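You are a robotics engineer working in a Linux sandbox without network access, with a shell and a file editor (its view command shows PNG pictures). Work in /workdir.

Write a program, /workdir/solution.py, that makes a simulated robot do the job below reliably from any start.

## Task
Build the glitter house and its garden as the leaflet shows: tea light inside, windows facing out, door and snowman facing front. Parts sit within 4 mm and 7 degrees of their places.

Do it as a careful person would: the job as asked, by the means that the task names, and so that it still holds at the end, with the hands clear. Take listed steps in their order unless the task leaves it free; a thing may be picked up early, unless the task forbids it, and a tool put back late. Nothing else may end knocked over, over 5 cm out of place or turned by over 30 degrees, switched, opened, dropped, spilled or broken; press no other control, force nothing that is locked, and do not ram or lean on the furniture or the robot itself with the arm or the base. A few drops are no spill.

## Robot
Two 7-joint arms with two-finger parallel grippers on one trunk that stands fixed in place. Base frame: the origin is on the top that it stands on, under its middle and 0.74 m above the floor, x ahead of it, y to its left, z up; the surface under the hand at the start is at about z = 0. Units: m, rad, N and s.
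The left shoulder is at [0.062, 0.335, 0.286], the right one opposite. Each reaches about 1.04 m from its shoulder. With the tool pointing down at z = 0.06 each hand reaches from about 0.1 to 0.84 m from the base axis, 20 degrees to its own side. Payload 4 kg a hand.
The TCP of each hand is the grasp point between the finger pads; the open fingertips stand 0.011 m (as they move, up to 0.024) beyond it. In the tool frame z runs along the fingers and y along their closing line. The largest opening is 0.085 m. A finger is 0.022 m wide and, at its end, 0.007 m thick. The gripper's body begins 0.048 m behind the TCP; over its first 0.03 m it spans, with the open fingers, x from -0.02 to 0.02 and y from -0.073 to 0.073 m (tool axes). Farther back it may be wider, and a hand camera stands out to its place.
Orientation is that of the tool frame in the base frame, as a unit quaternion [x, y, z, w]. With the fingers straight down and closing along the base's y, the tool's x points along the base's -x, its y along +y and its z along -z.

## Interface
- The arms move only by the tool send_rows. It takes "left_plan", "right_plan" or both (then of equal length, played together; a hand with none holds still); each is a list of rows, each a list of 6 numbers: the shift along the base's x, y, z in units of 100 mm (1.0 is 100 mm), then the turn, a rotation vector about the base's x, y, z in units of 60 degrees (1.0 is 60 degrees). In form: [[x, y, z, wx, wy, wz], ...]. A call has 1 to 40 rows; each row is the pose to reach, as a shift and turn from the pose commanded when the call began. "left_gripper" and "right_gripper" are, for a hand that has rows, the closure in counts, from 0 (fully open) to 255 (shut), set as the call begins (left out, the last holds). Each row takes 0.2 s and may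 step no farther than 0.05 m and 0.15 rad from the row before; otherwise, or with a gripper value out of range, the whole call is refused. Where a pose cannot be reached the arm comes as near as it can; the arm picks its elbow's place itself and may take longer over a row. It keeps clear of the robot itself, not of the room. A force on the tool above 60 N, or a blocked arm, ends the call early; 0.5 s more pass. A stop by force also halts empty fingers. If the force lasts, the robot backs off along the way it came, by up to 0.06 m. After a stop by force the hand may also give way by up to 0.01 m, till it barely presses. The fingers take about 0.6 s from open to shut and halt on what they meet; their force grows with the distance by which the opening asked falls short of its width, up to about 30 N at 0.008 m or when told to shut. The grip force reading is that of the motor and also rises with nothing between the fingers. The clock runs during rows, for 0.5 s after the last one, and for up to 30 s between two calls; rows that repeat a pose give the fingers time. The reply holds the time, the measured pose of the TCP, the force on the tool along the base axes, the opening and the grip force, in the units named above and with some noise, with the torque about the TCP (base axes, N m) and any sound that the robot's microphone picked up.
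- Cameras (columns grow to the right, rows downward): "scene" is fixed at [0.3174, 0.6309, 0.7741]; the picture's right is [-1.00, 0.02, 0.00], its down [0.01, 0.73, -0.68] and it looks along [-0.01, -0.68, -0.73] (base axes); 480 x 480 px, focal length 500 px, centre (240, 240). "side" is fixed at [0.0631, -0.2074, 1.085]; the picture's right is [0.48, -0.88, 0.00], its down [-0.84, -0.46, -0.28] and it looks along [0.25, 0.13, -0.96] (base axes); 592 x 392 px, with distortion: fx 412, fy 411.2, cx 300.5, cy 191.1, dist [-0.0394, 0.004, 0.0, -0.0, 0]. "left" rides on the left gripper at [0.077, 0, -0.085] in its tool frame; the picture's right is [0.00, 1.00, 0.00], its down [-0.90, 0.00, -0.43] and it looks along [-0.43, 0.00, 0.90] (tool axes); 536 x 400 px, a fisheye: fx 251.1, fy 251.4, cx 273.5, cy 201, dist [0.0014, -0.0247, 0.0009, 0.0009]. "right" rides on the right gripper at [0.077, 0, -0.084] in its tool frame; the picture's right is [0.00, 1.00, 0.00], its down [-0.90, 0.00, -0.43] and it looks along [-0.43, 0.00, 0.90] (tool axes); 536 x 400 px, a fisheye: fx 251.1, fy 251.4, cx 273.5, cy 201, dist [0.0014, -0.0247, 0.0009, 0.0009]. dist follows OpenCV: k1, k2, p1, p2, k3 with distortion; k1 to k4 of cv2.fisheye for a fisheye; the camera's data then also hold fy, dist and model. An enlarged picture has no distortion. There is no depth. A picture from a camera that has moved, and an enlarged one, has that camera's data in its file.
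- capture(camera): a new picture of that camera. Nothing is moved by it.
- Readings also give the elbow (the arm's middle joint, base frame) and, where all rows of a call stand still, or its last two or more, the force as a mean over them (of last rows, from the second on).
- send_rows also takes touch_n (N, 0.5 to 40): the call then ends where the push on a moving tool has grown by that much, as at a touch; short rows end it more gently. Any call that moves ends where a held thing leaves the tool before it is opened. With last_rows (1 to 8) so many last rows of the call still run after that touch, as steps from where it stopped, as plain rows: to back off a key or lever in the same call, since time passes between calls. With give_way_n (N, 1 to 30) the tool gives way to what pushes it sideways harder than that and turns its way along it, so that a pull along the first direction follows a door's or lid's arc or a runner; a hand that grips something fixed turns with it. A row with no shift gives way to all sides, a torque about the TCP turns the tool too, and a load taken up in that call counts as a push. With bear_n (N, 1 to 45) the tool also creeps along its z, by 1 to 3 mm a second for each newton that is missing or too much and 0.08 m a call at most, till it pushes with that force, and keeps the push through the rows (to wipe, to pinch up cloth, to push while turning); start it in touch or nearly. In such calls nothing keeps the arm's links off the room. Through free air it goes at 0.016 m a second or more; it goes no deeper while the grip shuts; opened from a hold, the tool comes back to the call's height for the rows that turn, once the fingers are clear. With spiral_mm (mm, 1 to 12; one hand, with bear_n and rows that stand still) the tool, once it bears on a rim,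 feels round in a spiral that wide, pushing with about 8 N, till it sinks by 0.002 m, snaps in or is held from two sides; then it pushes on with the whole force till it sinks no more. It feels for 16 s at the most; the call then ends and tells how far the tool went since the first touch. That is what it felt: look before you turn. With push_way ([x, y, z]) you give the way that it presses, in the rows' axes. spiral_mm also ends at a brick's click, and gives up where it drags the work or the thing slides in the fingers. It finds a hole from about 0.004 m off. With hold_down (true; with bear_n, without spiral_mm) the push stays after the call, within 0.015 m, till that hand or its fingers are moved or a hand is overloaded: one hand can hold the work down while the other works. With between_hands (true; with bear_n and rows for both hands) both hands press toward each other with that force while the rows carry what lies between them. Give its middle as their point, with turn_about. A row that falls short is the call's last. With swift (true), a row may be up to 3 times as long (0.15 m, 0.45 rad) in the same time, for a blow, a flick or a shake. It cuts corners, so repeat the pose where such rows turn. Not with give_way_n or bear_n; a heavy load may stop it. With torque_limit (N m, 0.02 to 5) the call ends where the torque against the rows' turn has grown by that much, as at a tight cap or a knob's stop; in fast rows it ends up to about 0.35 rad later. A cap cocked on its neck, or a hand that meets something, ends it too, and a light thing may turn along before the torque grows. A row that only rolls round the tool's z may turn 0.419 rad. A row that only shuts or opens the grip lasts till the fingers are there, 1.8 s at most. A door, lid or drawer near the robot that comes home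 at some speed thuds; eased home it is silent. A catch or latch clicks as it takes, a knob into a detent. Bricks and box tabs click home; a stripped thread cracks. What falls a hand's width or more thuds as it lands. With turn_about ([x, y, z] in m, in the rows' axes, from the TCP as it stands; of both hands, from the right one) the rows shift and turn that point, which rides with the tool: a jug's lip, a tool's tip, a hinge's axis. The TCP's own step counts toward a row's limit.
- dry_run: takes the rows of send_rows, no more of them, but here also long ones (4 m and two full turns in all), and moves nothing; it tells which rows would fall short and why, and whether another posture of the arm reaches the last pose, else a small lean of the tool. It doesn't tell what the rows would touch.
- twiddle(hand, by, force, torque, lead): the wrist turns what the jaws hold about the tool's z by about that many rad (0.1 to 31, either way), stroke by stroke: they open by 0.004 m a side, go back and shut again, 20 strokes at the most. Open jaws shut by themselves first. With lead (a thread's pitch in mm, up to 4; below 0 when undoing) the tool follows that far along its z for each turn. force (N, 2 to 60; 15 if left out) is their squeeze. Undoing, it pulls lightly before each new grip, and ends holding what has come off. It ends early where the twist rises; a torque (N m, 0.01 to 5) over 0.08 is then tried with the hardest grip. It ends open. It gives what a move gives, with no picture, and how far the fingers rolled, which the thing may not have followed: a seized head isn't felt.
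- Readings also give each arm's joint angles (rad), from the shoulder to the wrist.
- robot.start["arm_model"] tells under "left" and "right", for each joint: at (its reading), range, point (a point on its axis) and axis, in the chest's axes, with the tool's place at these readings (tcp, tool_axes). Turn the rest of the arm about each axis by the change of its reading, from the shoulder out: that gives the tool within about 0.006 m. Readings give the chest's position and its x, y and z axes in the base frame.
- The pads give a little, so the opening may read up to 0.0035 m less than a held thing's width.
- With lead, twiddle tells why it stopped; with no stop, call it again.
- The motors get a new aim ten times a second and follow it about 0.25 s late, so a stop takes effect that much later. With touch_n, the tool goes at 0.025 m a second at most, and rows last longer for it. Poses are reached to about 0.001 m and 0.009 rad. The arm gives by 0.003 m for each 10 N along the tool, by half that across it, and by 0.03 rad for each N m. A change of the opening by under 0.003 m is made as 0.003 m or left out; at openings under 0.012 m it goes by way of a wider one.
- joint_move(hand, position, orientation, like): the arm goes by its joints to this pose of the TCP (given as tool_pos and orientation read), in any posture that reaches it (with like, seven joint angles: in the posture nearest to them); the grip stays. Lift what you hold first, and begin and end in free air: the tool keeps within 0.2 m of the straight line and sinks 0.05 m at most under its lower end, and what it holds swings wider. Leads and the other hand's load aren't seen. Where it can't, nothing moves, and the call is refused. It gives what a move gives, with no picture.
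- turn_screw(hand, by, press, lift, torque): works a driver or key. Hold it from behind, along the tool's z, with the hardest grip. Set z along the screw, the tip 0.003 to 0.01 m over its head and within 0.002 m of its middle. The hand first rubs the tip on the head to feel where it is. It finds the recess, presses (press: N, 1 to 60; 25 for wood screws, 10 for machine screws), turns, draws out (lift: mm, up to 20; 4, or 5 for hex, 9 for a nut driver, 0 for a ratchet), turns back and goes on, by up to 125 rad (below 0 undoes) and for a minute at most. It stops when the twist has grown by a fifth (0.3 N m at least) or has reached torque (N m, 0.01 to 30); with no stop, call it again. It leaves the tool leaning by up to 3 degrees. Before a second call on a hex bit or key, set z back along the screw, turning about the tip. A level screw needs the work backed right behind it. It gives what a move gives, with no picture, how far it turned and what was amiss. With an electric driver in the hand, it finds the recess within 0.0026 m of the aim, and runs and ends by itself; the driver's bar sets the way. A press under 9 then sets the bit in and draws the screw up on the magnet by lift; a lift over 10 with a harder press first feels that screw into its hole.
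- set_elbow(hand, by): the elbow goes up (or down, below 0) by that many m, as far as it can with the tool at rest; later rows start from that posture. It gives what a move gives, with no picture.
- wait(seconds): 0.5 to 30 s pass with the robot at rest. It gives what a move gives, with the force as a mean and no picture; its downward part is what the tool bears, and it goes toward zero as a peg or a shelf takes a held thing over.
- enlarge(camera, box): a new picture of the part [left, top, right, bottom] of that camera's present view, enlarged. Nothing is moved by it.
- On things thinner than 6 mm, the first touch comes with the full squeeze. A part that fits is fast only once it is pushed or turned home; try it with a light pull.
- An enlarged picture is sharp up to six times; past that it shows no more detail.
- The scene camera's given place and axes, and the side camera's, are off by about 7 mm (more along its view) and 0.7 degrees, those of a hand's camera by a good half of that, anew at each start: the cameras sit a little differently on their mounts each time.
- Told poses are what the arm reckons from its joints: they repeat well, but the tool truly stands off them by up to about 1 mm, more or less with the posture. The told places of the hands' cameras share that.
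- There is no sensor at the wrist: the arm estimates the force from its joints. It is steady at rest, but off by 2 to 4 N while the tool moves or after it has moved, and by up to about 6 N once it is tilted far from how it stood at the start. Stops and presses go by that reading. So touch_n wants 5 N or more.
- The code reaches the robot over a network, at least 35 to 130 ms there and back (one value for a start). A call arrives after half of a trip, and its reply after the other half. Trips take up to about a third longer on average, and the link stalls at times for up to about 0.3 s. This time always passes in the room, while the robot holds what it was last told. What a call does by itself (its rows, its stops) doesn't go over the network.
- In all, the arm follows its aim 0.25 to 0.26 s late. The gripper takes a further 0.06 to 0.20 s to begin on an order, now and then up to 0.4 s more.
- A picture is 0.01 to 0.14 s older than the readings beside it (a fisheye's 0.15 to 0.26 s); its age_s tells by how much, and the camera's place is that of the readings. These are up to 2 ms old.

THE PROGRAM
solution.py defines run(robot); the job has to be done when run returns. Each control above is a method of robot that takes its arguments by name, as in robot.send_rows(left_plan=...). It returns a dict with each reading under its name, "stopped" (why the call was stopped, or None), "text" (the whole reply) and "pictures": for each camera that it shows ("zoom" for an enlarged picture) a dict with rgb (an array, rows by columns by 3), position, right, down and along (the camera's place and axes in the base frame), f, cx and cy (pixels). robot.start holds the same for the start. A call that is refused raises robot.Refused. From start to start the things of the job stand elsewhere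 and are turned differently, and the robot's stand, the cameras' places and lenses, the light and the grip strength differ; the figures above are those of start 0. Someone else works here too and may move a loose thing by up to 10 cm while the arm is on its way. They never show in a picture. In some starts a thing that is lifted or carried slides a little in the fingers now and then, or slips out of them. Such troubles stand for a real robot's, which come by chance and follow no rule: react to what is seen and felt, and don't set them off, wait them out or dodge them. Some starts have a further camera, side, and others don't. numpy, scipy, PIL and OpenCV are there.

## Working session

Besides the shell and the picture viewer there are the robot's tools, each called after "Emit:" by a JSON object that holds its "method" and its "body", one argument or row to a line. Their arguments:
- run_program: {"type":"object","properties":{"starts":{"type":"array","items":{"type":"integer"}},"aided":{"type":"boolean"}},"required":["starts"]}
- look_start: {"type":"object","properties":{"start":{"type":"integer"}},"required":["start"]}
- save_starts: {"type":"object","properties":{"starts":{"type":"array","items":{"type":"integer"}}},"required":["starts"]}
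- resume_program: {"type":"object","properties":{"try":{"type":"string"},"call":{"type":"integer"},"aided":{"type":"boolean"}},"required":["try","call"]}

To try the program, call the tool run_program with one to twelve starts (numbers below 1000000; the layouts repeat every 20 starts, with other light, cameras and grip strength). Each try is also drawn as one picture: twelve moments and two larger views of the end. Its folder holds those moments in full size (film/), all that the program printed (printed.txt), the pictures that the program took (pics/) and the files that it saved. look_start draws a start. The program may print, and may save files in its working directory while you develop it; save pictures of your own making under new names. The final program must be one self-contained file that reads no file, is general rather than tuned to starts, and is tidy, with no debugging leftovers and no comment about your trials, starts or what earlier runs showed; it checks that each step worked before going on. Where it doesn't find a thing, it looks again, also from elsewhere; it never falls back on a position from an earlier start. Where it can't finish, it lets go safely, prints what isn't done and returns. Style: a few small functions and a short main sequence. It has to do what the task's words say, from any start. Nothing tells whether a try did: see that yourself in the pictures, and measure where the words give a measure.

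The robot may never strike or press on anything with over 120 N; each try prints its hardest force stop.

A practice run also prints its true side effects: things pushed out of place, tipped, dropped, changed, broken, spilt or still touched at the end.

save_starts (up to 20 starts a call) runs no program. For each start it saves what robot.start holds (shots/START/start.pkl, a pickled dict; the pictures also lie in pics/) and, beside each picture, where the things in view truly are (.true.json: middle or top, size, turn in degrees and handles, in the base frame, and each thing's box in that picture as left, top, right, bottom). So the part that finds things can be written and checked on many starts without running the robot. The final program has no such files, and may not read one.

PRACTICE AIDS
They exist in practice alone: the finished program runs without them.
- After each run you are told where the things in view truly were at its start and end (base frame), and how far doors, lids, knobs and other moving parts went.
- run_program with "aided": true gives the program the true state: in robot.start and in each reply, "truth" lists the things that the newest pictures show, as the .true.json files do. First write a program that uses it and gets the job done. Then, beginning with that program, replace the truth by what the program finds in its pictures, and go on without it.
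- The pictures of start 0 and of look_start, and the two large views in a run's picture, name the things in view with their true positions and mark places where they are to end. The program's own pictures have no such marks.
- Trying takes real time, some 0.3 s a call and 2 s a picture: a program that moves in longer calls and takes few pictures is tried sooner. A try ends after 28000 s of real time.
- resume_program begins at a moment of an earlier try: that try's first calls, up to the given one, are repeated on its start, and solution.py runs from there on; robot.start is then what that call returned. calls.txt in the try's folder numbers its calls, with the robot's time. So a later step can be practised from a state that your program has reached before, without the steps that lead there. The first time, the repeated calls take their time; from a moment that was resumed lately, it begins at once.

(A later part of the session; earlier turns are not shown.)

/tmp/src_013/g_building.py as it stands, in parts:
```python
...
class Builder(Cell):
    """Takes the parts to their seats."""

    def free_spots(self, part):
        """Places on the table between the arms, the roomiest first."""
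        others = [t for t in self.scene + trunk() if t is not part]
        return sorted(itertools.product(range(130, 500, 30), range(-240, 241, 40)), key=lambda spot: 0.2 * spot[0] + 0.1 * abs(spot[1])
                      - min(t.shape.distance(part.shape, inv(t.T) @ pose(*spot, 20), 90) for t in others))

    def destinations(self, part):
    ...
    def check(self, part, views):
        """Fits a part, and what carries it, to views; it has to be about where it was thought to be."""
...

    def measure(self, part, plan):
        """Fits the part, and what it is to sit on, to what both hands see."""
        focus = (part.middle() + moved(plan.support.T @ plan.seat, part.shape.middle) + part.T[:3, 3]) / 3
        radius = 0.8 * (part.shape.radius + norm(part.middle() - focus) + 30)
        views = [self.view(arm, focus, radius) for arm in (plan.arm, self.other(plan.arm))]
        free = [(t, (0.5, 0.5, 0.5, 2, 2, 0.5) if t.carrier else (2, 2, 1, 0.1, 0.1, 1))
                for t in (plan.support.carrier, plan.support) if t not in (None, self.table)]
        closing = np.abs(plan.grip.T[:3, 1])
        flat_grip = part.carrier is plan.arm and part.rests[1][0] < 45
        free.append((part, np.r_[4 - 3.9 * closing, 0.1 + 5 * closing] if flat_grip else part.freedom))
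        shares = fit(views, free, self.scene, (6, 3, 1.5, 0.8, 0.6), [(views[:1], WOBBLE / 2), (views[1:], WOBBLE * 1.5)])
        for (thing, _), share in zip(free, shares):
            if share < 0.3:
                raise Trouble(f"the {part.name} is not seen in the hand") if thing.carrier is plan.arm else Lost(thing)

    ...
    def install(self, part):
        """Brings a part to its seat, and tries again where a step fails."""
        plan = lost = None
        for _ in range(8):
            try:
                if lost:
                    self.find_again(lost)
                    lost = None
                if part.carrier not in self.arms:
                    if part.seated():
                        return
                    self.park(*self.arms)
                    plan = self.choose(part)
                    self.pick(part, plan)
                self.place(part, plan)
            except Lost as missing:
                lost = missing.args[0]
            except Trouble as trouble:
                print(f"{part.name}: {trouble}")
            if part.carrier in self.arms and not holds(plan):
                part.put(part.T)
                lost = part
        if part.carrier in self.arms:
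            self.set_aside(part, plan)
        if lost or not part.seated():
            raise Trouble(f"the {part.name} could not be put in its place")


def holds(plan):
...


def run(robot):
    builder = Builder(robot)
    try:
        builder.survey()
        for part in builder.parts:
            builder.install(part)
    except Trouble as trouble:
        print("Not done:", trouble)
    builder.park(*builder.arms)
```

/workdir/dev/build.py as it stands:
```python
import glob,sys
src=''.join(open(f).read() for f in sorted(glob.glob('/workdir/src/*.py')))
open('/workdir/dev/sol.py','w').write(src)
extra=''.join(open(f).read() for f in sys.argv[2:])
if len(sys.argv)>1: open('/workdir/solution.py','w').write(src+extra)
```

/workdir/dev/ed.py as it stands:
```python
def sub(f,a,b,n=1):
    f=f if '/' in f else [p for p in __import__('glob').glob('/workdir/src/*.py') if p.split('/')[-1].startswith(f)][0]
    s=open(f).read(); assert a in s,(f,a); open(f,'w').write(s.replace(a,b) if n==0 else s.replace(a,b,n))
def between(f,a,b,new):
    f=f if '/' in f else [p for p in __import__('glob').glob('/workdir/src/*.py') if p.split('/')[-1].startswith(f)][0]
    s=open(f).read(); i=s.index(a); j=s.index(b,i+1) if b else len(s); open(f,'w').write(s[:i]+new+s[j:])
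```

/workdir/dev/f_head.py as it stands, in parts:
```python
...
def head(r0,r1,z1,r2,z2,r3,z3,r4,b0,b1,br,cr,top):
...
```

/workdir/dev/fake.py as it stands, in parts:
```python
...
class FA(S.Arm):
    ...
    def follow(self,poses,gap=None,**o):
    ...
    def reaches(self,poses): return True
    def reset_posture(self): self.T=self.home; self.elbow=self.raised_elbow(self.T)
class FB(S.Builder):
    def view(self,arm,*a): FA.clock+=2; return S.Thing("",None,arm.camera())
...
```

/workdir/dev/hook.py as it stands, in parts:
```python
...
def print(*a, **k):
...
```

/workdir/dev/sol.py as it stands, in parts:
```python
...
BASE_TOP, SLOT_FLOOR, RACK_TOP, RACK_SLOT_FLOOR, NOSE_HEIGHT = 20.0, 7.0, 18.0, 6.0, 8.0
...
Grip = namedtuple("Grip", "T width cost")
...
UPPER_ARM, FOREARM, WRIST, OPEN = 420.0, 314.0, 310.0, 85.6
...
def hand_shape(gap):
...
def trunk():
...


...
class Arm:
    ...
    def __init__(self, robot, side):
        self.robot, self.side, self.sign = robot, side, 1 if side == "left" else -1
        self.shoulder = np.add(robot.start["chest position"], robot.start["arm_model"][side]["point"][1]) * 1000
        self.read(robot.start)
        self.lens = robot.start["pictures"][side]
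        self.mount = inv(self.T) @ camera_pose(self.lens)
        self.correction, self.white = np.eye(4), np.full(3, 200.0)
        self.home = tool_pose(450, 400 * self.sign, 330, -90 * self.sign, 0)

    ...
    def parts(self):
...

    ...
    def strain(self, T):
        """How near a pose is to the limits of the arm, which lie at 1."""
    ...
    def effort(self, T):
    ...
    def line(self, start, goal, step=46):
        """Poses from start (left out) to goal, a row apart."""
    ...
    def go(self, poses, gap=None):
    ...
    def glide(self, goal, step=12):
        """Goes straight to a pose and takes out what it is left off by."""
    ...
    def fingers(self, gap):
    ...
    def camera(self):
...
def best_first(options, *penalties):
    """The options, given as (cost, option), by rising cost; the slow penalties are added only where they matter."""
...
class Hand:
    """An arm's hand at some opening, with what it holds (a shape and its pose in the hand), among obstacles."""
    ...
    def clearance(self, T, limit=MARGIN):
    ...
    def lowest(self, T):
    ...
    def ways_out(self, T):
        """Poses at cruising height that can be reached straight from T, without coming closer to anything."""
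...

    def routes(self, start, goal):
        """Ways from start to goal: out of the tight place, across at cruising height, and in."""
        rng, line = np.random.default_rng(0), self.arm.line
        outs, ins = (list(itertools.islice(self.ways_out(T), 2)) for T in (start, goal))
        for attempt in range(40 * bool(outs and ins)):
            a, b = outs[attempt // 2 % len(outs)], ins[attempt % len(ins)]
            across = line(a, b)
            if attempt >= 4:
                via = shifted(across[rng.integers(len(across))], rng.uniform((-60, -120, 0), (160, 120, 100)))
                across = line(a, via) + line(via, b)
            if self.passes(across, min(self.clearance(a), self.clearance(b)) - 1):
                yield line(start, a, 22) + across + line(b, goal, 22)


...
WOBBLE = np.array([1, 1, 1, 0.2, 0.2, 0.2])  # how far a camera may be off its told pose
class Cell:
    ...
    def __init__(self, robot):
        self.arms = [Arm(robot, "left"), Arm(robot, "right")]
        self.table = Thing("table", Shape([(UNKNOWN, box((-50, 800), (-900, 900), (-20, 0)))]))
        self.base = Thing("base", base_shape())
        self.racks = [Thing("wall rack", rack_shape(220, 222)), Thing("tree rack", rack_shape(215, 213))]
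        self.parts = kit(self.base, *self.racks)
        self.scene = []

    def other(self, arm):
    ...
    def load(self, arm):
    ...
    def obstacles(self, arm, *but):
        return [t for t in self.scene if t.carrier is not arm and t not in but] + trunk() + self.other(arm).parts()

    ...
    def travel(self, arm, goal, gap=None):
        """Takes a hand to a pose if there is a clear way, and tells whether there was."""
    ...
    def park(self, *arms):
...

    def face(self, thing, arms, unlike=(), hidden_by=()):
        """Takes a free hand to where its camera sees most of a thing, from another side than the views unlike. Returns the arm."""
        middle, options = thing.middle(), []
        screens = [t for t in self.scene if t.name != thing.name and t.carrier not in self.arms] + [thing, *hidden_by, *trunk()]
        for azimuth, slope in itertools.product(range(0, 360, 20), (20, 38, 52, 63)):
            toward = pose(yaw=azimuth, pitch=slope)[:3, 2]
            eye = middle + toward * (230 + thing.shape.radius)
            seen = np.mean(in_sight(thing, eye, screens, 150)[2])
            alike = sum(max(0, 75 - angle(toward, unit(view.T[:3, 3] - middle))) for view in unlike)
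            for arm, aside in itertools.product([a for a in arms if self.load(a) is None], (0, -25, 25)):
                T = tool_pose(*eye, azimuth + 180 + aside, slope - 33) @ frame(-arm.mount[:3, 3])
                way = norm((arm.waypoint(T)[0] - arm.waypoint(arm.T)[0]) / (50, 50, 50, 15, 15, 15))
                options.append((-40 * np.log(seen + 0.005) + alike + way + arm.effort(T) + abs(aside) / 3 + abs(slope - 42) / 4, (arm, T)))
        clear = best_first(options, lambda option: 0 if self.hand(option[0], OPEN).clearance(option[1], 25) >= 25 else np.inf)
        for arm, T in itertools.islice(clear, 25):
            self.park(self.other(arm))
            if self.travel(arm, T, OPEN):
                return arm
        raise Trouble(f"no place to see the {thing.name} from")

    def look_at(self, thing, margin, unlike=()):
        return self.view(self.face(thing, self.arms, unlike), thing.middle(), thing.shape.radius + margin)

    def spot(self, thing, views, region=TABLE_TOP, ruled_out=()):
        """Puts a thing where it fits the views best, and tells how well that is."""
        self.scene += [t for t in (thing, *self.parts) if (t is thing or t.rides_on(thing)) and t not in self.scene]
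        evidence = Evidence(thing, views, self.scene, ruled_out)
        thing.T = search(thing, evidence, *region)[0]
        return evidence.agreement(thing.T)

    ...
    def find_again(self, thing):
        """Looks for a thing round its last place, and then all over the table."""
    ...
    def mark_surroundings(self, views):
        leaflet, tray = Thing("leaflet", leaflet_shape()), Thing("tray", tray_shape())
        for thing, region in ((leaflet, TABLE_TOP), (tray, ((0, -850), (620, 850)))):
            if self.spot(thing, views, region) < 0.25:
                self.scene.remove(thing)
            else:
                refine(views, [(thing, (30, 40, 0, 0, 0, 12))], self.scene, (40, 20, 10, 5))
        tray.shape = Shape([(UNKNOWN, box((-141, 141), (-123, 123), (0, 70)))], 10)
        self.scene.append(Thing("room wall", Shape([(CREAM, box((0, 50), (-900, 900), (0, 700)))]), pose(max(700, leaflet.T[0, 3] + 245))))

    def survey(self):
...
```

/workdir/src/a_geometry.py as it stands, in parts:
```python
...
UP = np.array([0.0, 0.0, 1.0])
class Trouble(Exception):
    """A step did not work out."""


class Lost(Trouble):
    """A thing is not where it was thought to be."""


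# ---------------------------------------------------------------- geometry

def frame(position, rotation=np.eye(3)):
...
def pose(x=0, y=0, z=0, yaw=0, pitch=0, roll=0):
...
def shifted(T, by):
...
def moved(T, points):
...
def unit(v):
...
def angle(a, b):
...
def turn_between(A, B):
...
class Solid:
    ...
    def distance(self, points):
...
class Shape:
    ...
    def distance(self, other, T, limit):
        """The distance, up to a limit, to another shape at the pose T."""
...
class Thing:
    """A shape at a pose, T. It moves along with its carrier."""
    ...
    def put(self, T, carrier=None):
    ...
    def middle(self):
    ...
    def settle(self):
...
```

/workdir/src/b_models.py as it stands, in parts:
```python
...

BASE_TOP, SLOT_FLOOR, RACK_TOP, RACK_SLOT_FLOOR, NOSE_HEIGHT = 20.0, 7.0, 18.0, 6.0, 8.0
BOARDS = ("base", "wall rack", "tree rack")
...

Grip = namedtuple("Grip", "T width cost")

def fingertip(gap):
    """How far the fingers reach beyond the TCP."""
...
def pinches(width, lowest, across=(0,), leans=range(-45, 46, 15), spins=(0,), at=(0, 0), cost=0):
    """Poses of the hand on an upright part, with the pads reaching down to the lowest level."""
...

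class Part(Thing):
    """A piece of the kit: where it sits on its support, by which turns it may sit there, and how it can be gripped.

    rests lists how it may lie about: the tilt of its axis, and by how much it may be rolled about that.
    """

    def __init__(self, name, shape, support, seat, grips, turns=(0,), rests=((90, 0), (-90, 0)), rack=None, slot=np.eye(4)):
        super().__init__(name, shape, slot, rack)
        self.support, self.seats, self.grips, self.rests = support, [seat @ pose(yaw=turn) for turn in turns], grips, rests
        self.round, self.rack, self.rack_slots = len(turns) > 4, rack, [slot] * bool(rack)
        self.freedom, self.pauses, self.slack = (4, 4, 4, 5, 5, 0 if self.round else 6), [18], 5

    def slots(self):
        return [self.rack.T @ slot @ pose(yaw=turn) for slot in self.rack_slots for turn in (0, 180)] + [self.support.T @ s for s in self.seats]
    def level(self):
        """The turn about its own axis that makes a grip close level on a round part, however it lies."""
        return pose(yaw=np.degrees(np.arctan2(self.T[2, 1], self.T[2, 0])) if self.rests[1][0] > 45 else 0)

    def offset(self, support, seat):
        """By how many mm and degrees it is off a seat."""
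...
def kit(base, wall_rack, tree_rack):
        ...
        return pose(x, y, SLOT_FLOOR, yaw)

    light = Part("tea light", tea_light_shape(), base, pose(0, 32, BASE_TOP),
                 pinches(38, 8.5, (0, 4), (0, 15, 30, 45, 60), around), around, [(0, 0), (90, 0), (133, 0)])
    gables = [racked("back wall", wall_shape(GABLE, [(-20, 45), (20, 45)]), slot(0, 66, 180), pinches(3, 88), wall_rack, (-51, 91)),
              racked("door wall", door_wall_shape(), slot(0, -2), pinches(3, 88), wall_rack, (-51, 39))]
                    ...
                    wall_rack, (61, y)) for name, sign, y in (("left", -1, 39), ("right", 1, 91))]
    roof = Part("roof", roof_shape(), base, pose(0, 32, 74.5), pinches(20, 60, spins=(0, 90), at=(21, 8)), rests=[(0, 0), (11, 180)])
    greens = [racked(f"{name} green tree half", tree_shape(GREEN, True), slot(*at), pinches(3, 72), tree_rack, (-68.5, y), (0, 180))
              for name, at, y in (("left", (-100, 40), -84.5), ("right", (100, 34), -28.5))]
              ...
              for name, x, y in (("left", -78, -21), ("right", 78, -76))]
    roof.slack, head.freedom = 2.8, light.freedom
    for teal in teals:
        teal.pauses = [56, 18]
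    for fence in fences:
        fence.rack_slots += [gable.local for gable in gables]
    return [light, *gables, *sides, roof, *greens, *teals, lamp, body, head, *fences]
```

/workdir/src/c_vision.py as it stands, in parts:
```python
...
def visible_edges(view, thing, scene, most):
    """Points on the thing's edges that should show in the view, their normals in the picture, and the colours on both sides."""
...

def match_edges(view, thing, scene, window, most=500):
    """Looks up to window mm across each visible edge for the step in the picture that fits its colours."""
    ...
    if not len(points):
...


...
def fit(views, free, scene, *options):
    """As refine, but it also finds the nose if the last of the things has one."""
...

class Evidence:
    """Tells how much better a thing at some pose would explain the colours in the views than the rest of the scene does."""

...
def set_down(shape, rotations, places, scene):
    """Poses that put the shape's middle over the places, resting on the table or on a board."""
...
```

```bash
cd /workdir/dev; export OMP_NUM_THREADS=1; cat > ../src/g_planning.py <<'E'


# ---------------------------------------------------------------- choosing grips

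PLAY, BACK_OFF, LIFT, MEETING_HEIGHT = 12.0, 60.0, 22.0, 290.0
Plan = namedtuple("Plan", "arm grip support seat giver", defaults=[None])


def hand_pose(plan, height=0):
    """The pose of the hand that holds the part at a height over the plan's seat."""
    return plan.support.T @ pose(z=height) @ plan.seat @ plan.grip.T


def hover_height(plan, part, obstacles):
    """The least height over the seat at which the part is still clear of everything."""
    hand = Hand(plan.arm, plan.grip.width, obstacles, (part.shape, inv(plan.grip.T)))
    return next((height for height in range(140, 0, -3) if hand.clearance(hand_pose(plan, height), 5) < 5), 5) + 3


class Planner:
    """Finds the arm, grip and seat for a part that leave the most room and strain the least."""

    def __init__(self, cell, part):
        self.cell, self.part, self.rooms = cell, part, {}
        self.holder = part.carrier if part.carrier in cell.arms else None
        self.obstacles = {arm: cell.obstacles(arm, part, self.holder) for arm in cell.arms}

    def tightness(self, arm, width, T):
        """A cost for the want of room round a grip at the pose T: open, and shut on the way straight up."""
        key = arm, width, *np.round(T[:3] * (50, 50, 50, 1)).flat
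        if key not in self.rooms:
            least, shut = Hand(arm, width + PLAY, self.obstacles[arm]).clearance(T, 8), Hand(arm, width, self.obstacles[arm])
            for rise in range(0, 60, 12):
                least = shut.clearance(shifted(T, rise * UP), least) if least > 1 else 0
            self.rooms[key] = least
        return 60 / self.rooms[key] - 60 / 8 if self.rooms[key] > 1 else np.inf

    def tight_at_start(self, plan):
        return 0 if self.holder else self.tightness(plan.arm, plan.grip.width, self.part.T @ plan.grip.T)

    def tight_at_end(self, plan):
        return self.tightness(plan.arm, plan.grip.width, hand_pose(plan))

    def takes(self, grips):
        """The ways to take the part as it is now, as cost, arm and grip."""
        if self.holder:
            return [(0, self.holder, Grip(inv(self.part.local), self.holder.width, 0))]
        grips = [grip._replace(T=self.part.level() @ grip.T) for grip in grips]
        return [(grip.cost + arm.effort(self.part.T @ grip.T), arm, grip) for arm in self.cell.arms for grip in grips]

    def plans(self, takes, support, seats):
        plans = [(cost + 4 * k * (len(seats) < 5), Plan(arm, grip, support, seat))
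                 for cost, arm, grip in takes if cost < np.inf for k, seat in enumerate(seats)]
        return [(cost + plan.arm.effort(hand_pose(plan)), plan) for cost, plan in plans]

    def workable(self, plan):
        """Whether the arm has a clear way to the part, on to the seat and out again."""
        arm, grip, part, obstacles = plan.arm, plan.grip, self.part, self.obstacles[plan.arm]
        rest, seat = plan.giver.seat if plan.giver else part.T, plan.support.T @ plan.seat
        start, goal, over = rest @ grip.T, hand_pose(plan), hand_pose(plan, hover_height(plan, part, obstacles) + BACK_OFF)

        def empty(place):
            return Hand(arm, grip.width + PLAY, obstacles + [Thing(part.name, part.shape, place)])

        there = [start] if arm is self.holder else next(empty(rest).routes(arm.T, start), None)
        across = there and next(Hand(arm, grip.width, obstacles, (part.shape, inv(grip.T))).routes(shifted(start, LIFT * UP), over), None)
        out = across and list(itertools.islice(empty(seat).ways_out(goal), 1))
        return out and arm.reaches(there + across + [goal] + out)

    def direct(self, support, seats):
        ranked = best_first(self.plans(self.takes(self.part.grips), support, seats), self.tight_at_start, self.tight_at_end)
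        return next(filter(self.workable, itertools.islice(ranked, 20)), None)

    def meetings(self, give, take):
        """Pairs of a cost and the taker's plan, for poses in which one hand can hold the part out to the other."""
        a, b = give.grip.T, take.grip.T
        giving, taking = (hand_shape(round(plan.grip.width + PLAY)) for plan in (give, take))
        between = [inv(a) @ b @ pose(z=-back) for back in (0, 20, 40)]
        if angle(a[:3, 2], b[:3, 2]) < 55 or any(min(giving.distance(taking, T, 6), taking.distance(giving, inv(T), 6)) < 6 for T in between):
            return []
        up, left = -unit(a + b[:, :])[2, :0], None
        return []

    def choose(self):
        """Straight to the seat if that can be done; else by way of the other hand, or to a place where it can be gripped anew."""
        plan = self.direct(self.part.support, self.part.seats) or self.handed_over()
        return plan or next(filter(None, itertools.starmap(self.direct, self.cell.stopovers(self.part))), None)
E
python3 - <<'E'
from ed import *
between('/workdir/src/g_planning.py','''        up, left = -unit(a + b''','    def choose','''        up, left = -unit(a[:3, 2] + b[:3, 2]), unit(b[:3, 2] - a[:3, 2]) * give.arm.sign
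        upright = frame((0, 0, 0), np.array([np.cross(left, up), left, up])) @ frame(-(a[:3, 3] + b[:3, 3]) / 2)
        seats = [pose(x, y, MEETING_HEIGHT, yaw, pitch) @ upright
                 for x, y, yaw, pitch in itertools.product((260, 380), (-120, 0, 120), (0, -30, 30), (0, -30))]
        costs = [give.arm.effort(seat @ a) + take.arm.effort(seat @ b) for seat in seats]
        return [(costs[k], take._replace(giver=give._replace(seat=seats[k]))) for k in np.argsort(costs)[:2]]

    def handed_over(self):
        part, pairs = self.part, []
        gives = [(cost, Plan(arm, grip, self.cell.table, None)) for cost, arm, grip in self.takes(part.spare_grips + part.grips)]
        for arm in self.cell.arms:
            own = list(itertools.islice(best_first([(c, p) for c, p in gives if p.arm is not arm], self.tight_at_start), 8))
            seated = self.plans([(grip.cost, arm, grip) for grip in part.grips * bool(own)], part.support, part.seats)
            for k, take in enumerate(itertools.islice(best_first(seated, self.tight_at_end), 12)):
                pairs += [(cost + 2 * j + k + self.tight_at_start(give) + self.tight_at_end(take) + give.arm.effort(part.T @ give.grip.T), plan)
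                          for j, give in enumerate(own) for cost, plan in self.meetings(give, take)]
        return next((p for p in itertools.islice(best_first(pairs), 20) if self.workable(p.giver) and self.workable(p)), None)

''')
E
rm ../src/g_building.py; cat > ../src/h_building.py <<'E'


# ---------------------------------------------------------------- building

DITHER = [(1.4, 0), (-1.4, 0), (0, 1), (0, -1)]  # where to try next when a part catches on the rim of its slot


class Builder(Cell):
    """Takes the parts to their seats."""

    def free_spots(self, part):
        """Places on the table between the arms, the roomiest first."""
        others = [t for t in self.scene + trunk() if t is not part]
        return sorted(itertools.product(range(130, 500, 30), range(-240, 241, 40)), key=lambda spot: 0.2 * spot[0] + 0.1 * abs(spot[1])
                      - min(t.shape.distance(part.shape, inv(t.T) @ pose(*spot, 20), 90) for t in others))

    def stopovers(self, part):
        """Supports, and seats on them, from which a part can be gripped anew."""
        if part.rack:
            yield part.rack, [slot @ pose(yaw=turn) for slot in part.rack_slots for turn in (0, 180)]
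            return
        spots = self.free_spots(part)[:2]
        for tilt, _ in part.rests[:1 + part.rolls]:
            turns = np.array([pose(yaw=yaw, roll=tilt) @ pose(yaw=90) @ inv(part.level()) for yaw in range(0, 360, 30)])[:, :3, :3]
            yield self.table, [T for spot in spots for T in set_down(part.shape, turns, np.tile(spot, (len(turns), 1)), [])]

    def carry(self, arm, goal, gap=None):
        if not self.travel(arm, goal, gap):
            raise Trouble("there is no clear way")

    def pick(self, part, plan):
        """Takes a part from where it rests, or from the other hand."""
        arm, grip, giver = plan.arm, plan.grip, plan.giver and plan.giver.arm
        way = self.hand(arm, grip.width + PLAY).retreat(part.T @ grip.T)
        self.carry(arm, shifted(part.T @ grip.T, way * BACK_OFF), grip.width + PLAY)
        self.check(part, [self.view(a, part.middle(), part.shape.radius + 25) for a in (arm, giver) if a])
        goal = part.T @ grip.T @ pose(z=grip.dip)
        arm.go(arm.line(arm.T, shifted(goal, way * (BACK_OFF - 15))))
        arm.glide(goal, 10)
        arm.width = grip.width
        if not arm.holds():
            self.let_go(arm)
            raise Lost(part)
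        part.put(arm.T @ inv(grip.T @ pose(z=grip.dip)), arm)
        if giver:
            self.let_go(giver)
        arm.go(arm.line(arm.T, shifted(arm.T, LIFT * UP), 6))

    def let_go(self, arm):
        arm.fingers(arm.width + PLAY)
        arm.go(arm.line(arm.T, shifted(arm.T, self.hand(arm).retreat(arm.T) * BACK_OFF), 12))

    def measure(self, part, plan):
        """Fits the part, and what it is to sit on, to what both hands see."""
        focus = (part.middle() + moved(plan.support.T @ plan.seat, part.shape.middle) + part.T[:3, 3]) / 3
        radius = 0.8 * (part.shape.radius + norm(part.middle() - focus) + 30)
        views = [self.view(arm, focus, radius) for arm in (plan.arm, self.other(plan.arm))]
        free = [(t, (0.5, 0.5, 0.5, 2, 2, 0.5) if t.carrier else (2, 2, 1, 0.1, 0.1, 1))
                for t in (plan.support.carrier, plan.support) if t not in (None, self.table)]
        closing = np.round(np.abs(plan.grip.T[:3, 1]))
        free.append((part, np.r_[4 - 4 * closing, 5 * closing] if part.carrier is plan.arm and not part.rolls else part.freedom))
        missed = track(views, free, self.scene, [(views[:1], WOBBLE), (views[1:], WOBBLE * 1.5)])
        if missed:
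            raise Lost(missed)

    def aim(self, part, plan, height, aside):
        """Holds the part over its seat, by eye."""
        arm = plan.arm
        for _ in range(3):
            self.measure(part, plan)
            goal, end = (plan.support.T @ pose(z=h) @ plan.seat @ pose(*aside) for h in (height, 0))
            end = end @ inv(part.local)
            if turn_between(part.T, goal) > 20 or arm.strain(end) > 1.1 or Hand(arm, arm.gap, self.obstacles(arm)).clearance(end, 0) < -1:
                raise Trouble("it has shifted too far in the hand")
            off = norm(moved(goal, part.shape.outline) - moved(part.T, part.shape.outline), axis=1).max()
            arm.glide(goal @ inv(part.local), 6)
            if off < 2.5:
                return

    def lower(self, part, plan, height, target):
        """Takes the part straight down from one height over its seat to another, and tries again where it catches."""
        arm = plan.arm
        for aside in [(0, 0), *DITHER]:
            self.aim(part, plan, height, aside)
            above = arm.T
            if not arm.follow(arm.line(above, shifted(above, plan.support.T[:3, 2] * (target - height)), 3), touch_n=8) and target > 0:
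                return
            if not arm.holds():
                raise Lost(part)
            self.measure(part, plan)
            if part.offset(plan.support, pose(z=target) @ plan.seat)[0] < 2.5:
                return
            arm.go(arm.line(arm.T, above, 6))
        raise Lost(plan.support) if plan.support is not self.table else Trouble("it does not come to rest")

    def place(self, part, plan):
        arm = plan.arm
        plan = plan._replace(grip=plan.grip._replace(T=inv(part.local)))
        hover = hover_height(plan, part, self.obstacles(arm))
        self.carry(arm, hand_pose(plan, hover + BACK_OFF))
        if plan.support is not self.table:
            board = plan.support.carrier or plan.support
            self.check(board, [self.view(arm, hand_pose(plan)[:3, 3], 120)])
        high = arm.T
        try:
            arm.go(arm.line(high, hand_pose(plan, hover), 15))
            hands = [Thing("hand", hand_shape(round(arm.gap)), hand_pose(plan, height)) for height in (0, hover)]
            watcher = self.face(Thing(part.name, part.shape, plan.support.T @ plan.seat), [self.other(arm)],
                                part.watched_from[-1:], hands + arm.parts()[1:], arm.T[:3, 1])
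            part.watched_from.append(watcher.camera())
            heights = [hover, *(h for h in part.pauses if h < hover - 10), -0.3]
            for height, target in zip(heights, heights[1:]):
                self.lower(part, plan, height, target)
        except Trouble:
            arm.follow(arm.line(arm.T, shifted(arm.T, UP * (high - arm.T)[2, 3]), 6))
            raise
        part.put(part.T)
        self.let_go(arm)
        self.measure(part, plan)
        part.settle()

    def move(self, part):
        """Takes a part to its seat, or a step toward that. Tells whether there was a way."""
        self.park(*self.arms)
        plan = Planner(self, part).choose()
        if plan and plan.giver:
            if part.carrier is not plan.giver.arm:
                self.pick(part, plan.giver)
            self.carry(plan.giver.arm, hand_pose(plan.giver))
        if plan:
            if part.carrier is not plan.arm:
                self.pick(part, plan)
            self.place(part, plan)
        return bool(plan)

    def install(self, part):
        """Brings a part to its seat, and tries again where a step fails."""
        for _ in range(10):
            try:
                if part.carrier in self.arms and not part.carrier.holds():
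                    part.put(shifted(part.T, UP * (20 - part.middle()[2])))
                    self.lost = part
                if self.lost and self.lost.carrier not in self.arms:
                    self.find_again(self.lost)
                self.lost = None
                if part.carrier is part.support and part.seated():
                    return
                if not self.move(part):
                    raise Stuck(f"there is no way to grip the {part.name}")
            except Lost as missing:
                self.lost = missing.args[0]
            except Trouble as trouble:
                print(f"{part.name}: {trouble}")
        raise Stuck(f"the {part.name} does not get to its place")

    def inspect(self):
        """Looks the finished model over from three sides. Returns a part that is not in its place, if there is one."""
        views = []
        for _ in range(3):
            views.append(self.look_at(self.base, 0, views))
        self.check(self.base, views)
        for part in self.parts:
            if sum(len(visible_edges(view, part, self.scene, 500)[0]) for view in views) > 60:
                if track(views, [(part, part.freedom)], self.scene) or not part.seated():
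                    return part
        return None

    def finish(self, arm):
        """Lays down what a hand still holds, and takes it out of the way."""
        part = self.load(arm)
        if part:
            self.carry(arm, shifted(arm.T, np.r_[self.free_spots(part)[0], part.shape.radius + 20] - part.middle()))
            arm.follow(arm.line(arm.T, shifted(arm.T, -UP * self.hand(arm).lowest(arm.T)), 4), touch_n=8)
            part.put(part.T)
            self.let_go(arm)
        self.park(arm)


def run(robot):
    builder = Builder(robot)
    try:
        builder.survey()
        for _ in range(3):
            for part in builder.parts:
                builder.install(part)
            builder.lost = builder.inspect()
            if not builder.lost:
                break
        else:
            raise Stuck(f"the {builder.lost.name} does not stay in its place")
    except (Trouble, Stuck) as trouble:
        missing = [part.name for part in builder.parts if part.carrier is not part.support or part is builder.lost]
        print(f"Stopped, as {trouble}. Not in place: {', '.join(missing)}.")
    for arm in sorted(builder.arms, key=builder.load, reverse=True) if 0 else builder.arms:
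        try:
            builder.finish(arm)
        except Trouble as trouble:
            print(f"The {arm.side} hand is not clear, as {trouble}.")
E
cat > e3.py <<'E'
from ed import *
sub('h','sorted(builder.arms, key=builder.load, reverse=True) if 0 else builder.arms','builder.arms')
sub('a','''    """A step did not work out."""
''','''    """A step did not work out."""


class Stuck(Exception):
    """The job cannot be finished."""
''')
sub('a','''    """A thing is not where it was thought to be."""
''','''    """A thing is not where it was thought to be."""

    def __str__(self):
        return f"the {self.args[0].name} is not seen"
''')
# models
sub('b','Grip = namedtuple("Grip", "T width cost")','Grip = namedtuple("Grip", "T width cost dip", defaults=[0])  # dip: how much farther the hand goes in, to be sure of a thin edge')
sub('b','''class Part(Thing):''','''def edge_pinches(width, middle, closing, depth=1.5, sides=(0, 180)):
    """Poses of the hand on a part that lies on its face, with the fingertips down to a depth past its middle plane."""
    return [Grip(pose(*middle, yaw=side) @ pose(roll=-90) @ pose(z=depth - 1.3 - fingertip(width), yaw=closing + flip), width, 0, 1.3)
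            for side in sides for flip in (0, 180)]


class Part(Thing):''')
sub('b','''    rests lists how it may lie about: the tilt of its axis, and by how much it may be rolled about that.
''','''    rests lists how it may lie about: the tilt of its axis, and by how much it may be rolled about that.
    Spare grips serve only to pick it up and hand it over.
''')
sub('b','''        self.freedom, self.pauses, self.slack = (4, 4, 4, 5, 5, 0 if self.round else 6), [18], 5
''','''        self.rolls, self.spare_grips, self.watched_from = rests[1][0] in range(80, 91), [], []
        self.freedom, self.pauses, self.slack = (4, 4, 4, 5, 5, 0 if self.rolls else 6), [18], 5
''')
sub('b','if self.rests[1][0] > 45 else 0)','* self.rolls)')
sub('b','rests=[(0, 0), (11, 180)])','\n                rests=[(0, 0), (11, 180), (90, 0), (-90, 0), (105, 180), (130, 180)])')
sub('b',', \n                rests',',\n                rests')
sub('b','    roof.slack, head.freedom = 2.8, light.freedom\n','''    gables[1].spare_grips = edge_pinches(30, (0, 0, 58.5), 90, -1.5, [0])
    lamp.spare_grips = edge_pinches(10, (0, 0, 12), 90, 4, range(0, 360, 90))
    roof.slack, roof.spare_grips = 2.8, [grip._replace(T=pose(yaw=side) @ pose(36, 0, 17.8, 0, 135) @ pose(yaw=90) @ grip.T)
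                                         for side in (0, 180) for grip in pinches(3, 0, (0, -20, 20))]
    for wall in sides:
        wall.spare_grips = edge_pinches(60, (0, 0, 14), 90)
    for half in greens + teals:
        half.spare_grips = edge_pinches(26, (0, 0, 9), 90)
''')
sub('b','''        fence.rack_slots += [gable''','''        fence.spare_grips = [grip for x in (-34, -20.5, 20.5, 34) for grip in edge_pinches(46, (x, 0, 23), 0)]
        fence.rack_slots += [gable''')
sub('b','RACK_SLOT_FLOOR, NOSE_HEIGHT = 20.0, 7.0, 18.0, 6.0, 8.0','RACK_SLOT_FLOOR, NOSE_HEIGHT = 20.0, 7.0, 18.0, 6.0, 7.8')
# vision
sub('c','''class Evidence:''','''def track(views, free, scene, loose=()):
    """Follows things over a short way, or else a longer one. Returns one that does not show there, if there is one."""
    members = [thing for thing, _ in free] + views
    before = [member.local for member in members]
    for windows in ((5, 3, 2, 1.5, 1, 0.8), (15, 10, 6, 3, 1.5, 1, 0.8)):
        shares = fit(views, free, scene, windows, loose)
        missed = next((thing for (thing, _), share in zip(free, shares) if share < 0.42), None)
        if not missed:
            break
        for member, local in zip(members, before):
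            member.local = local
    return missed


class Evidence:''')
sub('c','window, most=500)','window, most=800)')
# robot
sub('d','self.correction, self.white = np.eye(4), np.full(3, 200.0)','self.correction, self.white, self.width = np.eye(4), np.full(3, 200.0), OPEN')
sub('d','''    def reset_posture(self):''','''    def holds(self):
        """Shuts the fingers, and tells whether they halt at the width of what they are to hold."""
        self.follow([self.T] * 3, 0)
        return abs(self.gap - self.width) < (1.6 if self.width < 5 else 3.5)

    def reset_posture(self):''')
sub('e','''    def routes(self, start, goal):''','''    def retreat(self, T):
        """The direction in which to back away from T."""
        way = (next(self.ways_out(T), shifted(T, UP)) - T)[:3, 3]
        return unit(way) if way.any() else -T[:3, 2]

    def routes(self, start, goal):''')
# finding
sub('f','        self.scene = []\n','        self.scene, self.lost = [], None\n')
sub('f','''        return [t for t in self.scene if t.carrier is not arm and t not in but] + trunk() + self.other(arm).parts()''','''        other = self.other(arm)
        return [t for t in self.scene if t.carrier is not arm and t not in but] + trunk() + other.parts() * (other not in but)''')
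between('f','    def face(','        middle, options','''    def face(self, thing, arms, unlike=(), hidden_by=(), axis=None):
        """Takes a free hand to where its camera sees most of a thing, and returns its arm.

        It looks from another side than the cameras at the poses unlike, and if it can, along a level axis.
        """
''')
sub('f','''            alike = sum(max(0, 75 - angle(toward, unit(view.T[:3, 3] - middle))) for view in unlike)
''','''            amiss = sum(max(0, 75 - angle(toward, unit(T[:3, 3] - middle))) for T in unlike)
            if axis is not None:
                amiss += (min(angle(unit(toward[:2]), way * unit(axis[:2])) for way in (1, -1)) / 11) ** 2
''')
sub('f','+ alike + way','+ amiss + way')
sub('f','self.face(thing, self.arms, unlike), thing','self.face(thing, self.arms, [view.T for view in unlike]), thing')
sub('f','''    def spot(self''','''    def check(self, thing, views):
        """Fits a thing, and what it sits on, to views; it has to be about where it was thought to be."""
        carrier = [(thing.carrier, (2, 2, 0.5, 0, 0, 1))] if isinstance(thing.carrier, Thing) else []
        if track(views, carrier + [(thing, np.multiply(thing.freedom, 0.15 if carrier else 0.3))], self.scene, [([v], WOBBLE) for v in views[1:]]):
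            raise Lost(thing)

    def spot(self''')
sub('f','pose(max(700, leaflet.T[0, 3] + 245))','pose(max(self.base.T[0, 3] + 350, leaflet.T[0, 3] + 228))')
E
python3 e3.py; python3 build.py; cat fake.py fakeall.sh
```

```text
# kinematic stand-in for the robot, to test the planning on all layouts
from kit_truth import *
import time
ARG=sys.argv[1:]
def true_pose(s,name,shape):
    t=[t for t in truth(s) if t['name']==name][0]; c=np.array(t['centre'])*1000; mid=shape.middle.copy()
    if 'head' in name: mid[:2]=0
    if t['tilt']==0: return S.pose(*c,t['yaw'])@S.pose(*-mid)
    rng=np.random.default_rng(s+int(os.environ.get('SEED',0)))
    R=S.pose(yaw=t['yaw'],roll=t['tilt']) if 'roof' in name else S.pose(yaw=t['yaw']+(0 if 'SEED' not in os.environ else rng.uniform(0,360)),roll=t['tilt'])@S.pose(yaw=rng.uniform(-60,60)+180)
    return R,c
import os
class FA(S.Arm):
    clock=0
    def follow(self,poses,gap=None,**o):
        prev=self.T
        for T in poses:
            assert S.norm(T[:3,3]-prev[:3,3])<50 and S.turn_between(T,prev)<8.59; prev=T
        FA.clock+=0.2*len(poses)+0.8
        self.T=poses[-1]; self.elbow=self.raised_elbow(self.T)
        if gap is not None: self.gap=gap if gap>0 else self.gap-S.PLAY
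    def reaches(self,poses): return True
    def reset_posture(self): self.T=self.home; self.elbow=self.raised_elbow(self.T)
class FB(S.Builder):
    def view(self,arm,*a): FA.clock+=2; return S.Thing("",None,arm.camera())
    def check(self,*a): pass
    def measure(self,*a): FA.clock+=4
    def choose(self,part):
        t0=time.time(); p=super().choose(part); ob=self.obstacles(p.arm,part)
        a,b=part.T@p.grip.T,p.support.T@p.seat@p.grip.T
        r=[self.room(p.arm,p.grip.width,T@p.grip.T,ob) for T in (part.T,p.support.T@p.seat)]
        txt=f"{part.name[:12]}:{p.arm.side[0]}{'*' if p.support is not part.support else ''} l{S.angle(a[:3,2],-S.UP):.0f}/{S.angle(b[:3,2],-S.UP):.0f} r{r[0]:.1f}/{r[1]:.1f} s{p.arm.strain(a):.2f}/{p.arm.strain(b):.2f} h{self.hover(p,part,ob)} t{time.time()-t0:.0f}"
        if 'ALL' in os.environ or min(r)<2.5 or '*' in txt or 'l0/0' not in txt or time.time()-t0>8: print('   ',txt)
        return p
LF={1:(452,-10),2:(488,26),4:(487,9),5:(489,17),6:(491,6),9:(499,-96),10:(497,14),12:(498,-8),14:(451,-67),18:(448,148),19:(398,-12),16:(401,148)}
TR={1:(280,-686),9:(324,-736),14:(284,-735),16:(232,-535),18:(280,-535),19:(222,-634),15:(334,-586),13:(281,-641)}
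S.Arm=FA; S.fit=S.refine=lambda *a,**k:[1]
for s in map(int,ARG):
    class R: start=pickle.load(open(f'/workdir/shots/{s}/start.pkl','rb'))
    b=FB(R); tn={t.name:t for t in true_things(s)}; FA.clock=0; t0=time.time()
    b.base.T=tn['snowy base'].T; b.racks[0].T=tn['left rack'].T; b.racks[1].T=tn['right rack'].T
    lf=S.Thing('leaflet',S.leaflet_shape(),S.pose(*LF.get(s,(max(b.base.T[0,3]+125,[t for t in true_things(s) if t.name=='door wall'][0].T[0,3]+122),b.base.T[1,3]+15,-90))[:2],0,-90))
    b.scene=[b.base,*b.racks,lf,S.Thing('room wall',S.Shape([(S.CREAM,S.box((0,50),(-900,900),(0,700)))]),S.pose(lf.T[0,3]+245))]
    b.scene.append(S.Thing('tray',S.Shape([(S.UNKNOWN,S.box((-141,141),(-123,123),(0,70)))],10),S.pose(*TR.get(s,(lf.T[0,3]-160,round((b.racks[1].T[1,3]+315)/50)*50-636)),0,-90)))
    for p in b.parts:
        if p.carrier is None:
            T=true_pose(s,{'tea light':'battery tea light','roof':'house roof'}.get(p.name,p.name),p.shape)
            p.T=S.set_down(p.shape,T[0][None,:3,:3],T[1][None,:2],b.scene)[0] if isinstance(T,tuple) else T
    b.scene+=b.parts
    for a in b.arms: a.reset_posture()
    print(s,'tour',len(b.tour()))
    try:
        for p in b.parts:
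            if p.carrier is None: b.look_at(p,22,[b.look_at(p,22)])
        for p in b.parts: b.install(p)
    except S.Trouble as e: print('   TROUBLE',e)
    print('   clock',round(FA.clock),'cpu',round(time.time()-t0),flush=True)
export OMP_NUM_THREADS=1 OPENBLAS_NUM_THREADS=1
python3 dev/fake.py ${1:-0 1 2 3 4 5 6 7 8 9} > /tmp/a.txt 2>&1 &
python3 dev/fake.py ${2:-10 11 12 13 14 15 16 17 18 19} > /tmp/b.txt 2>&1; wait; cat /tmp/a.txt /tmp/b.txt
```

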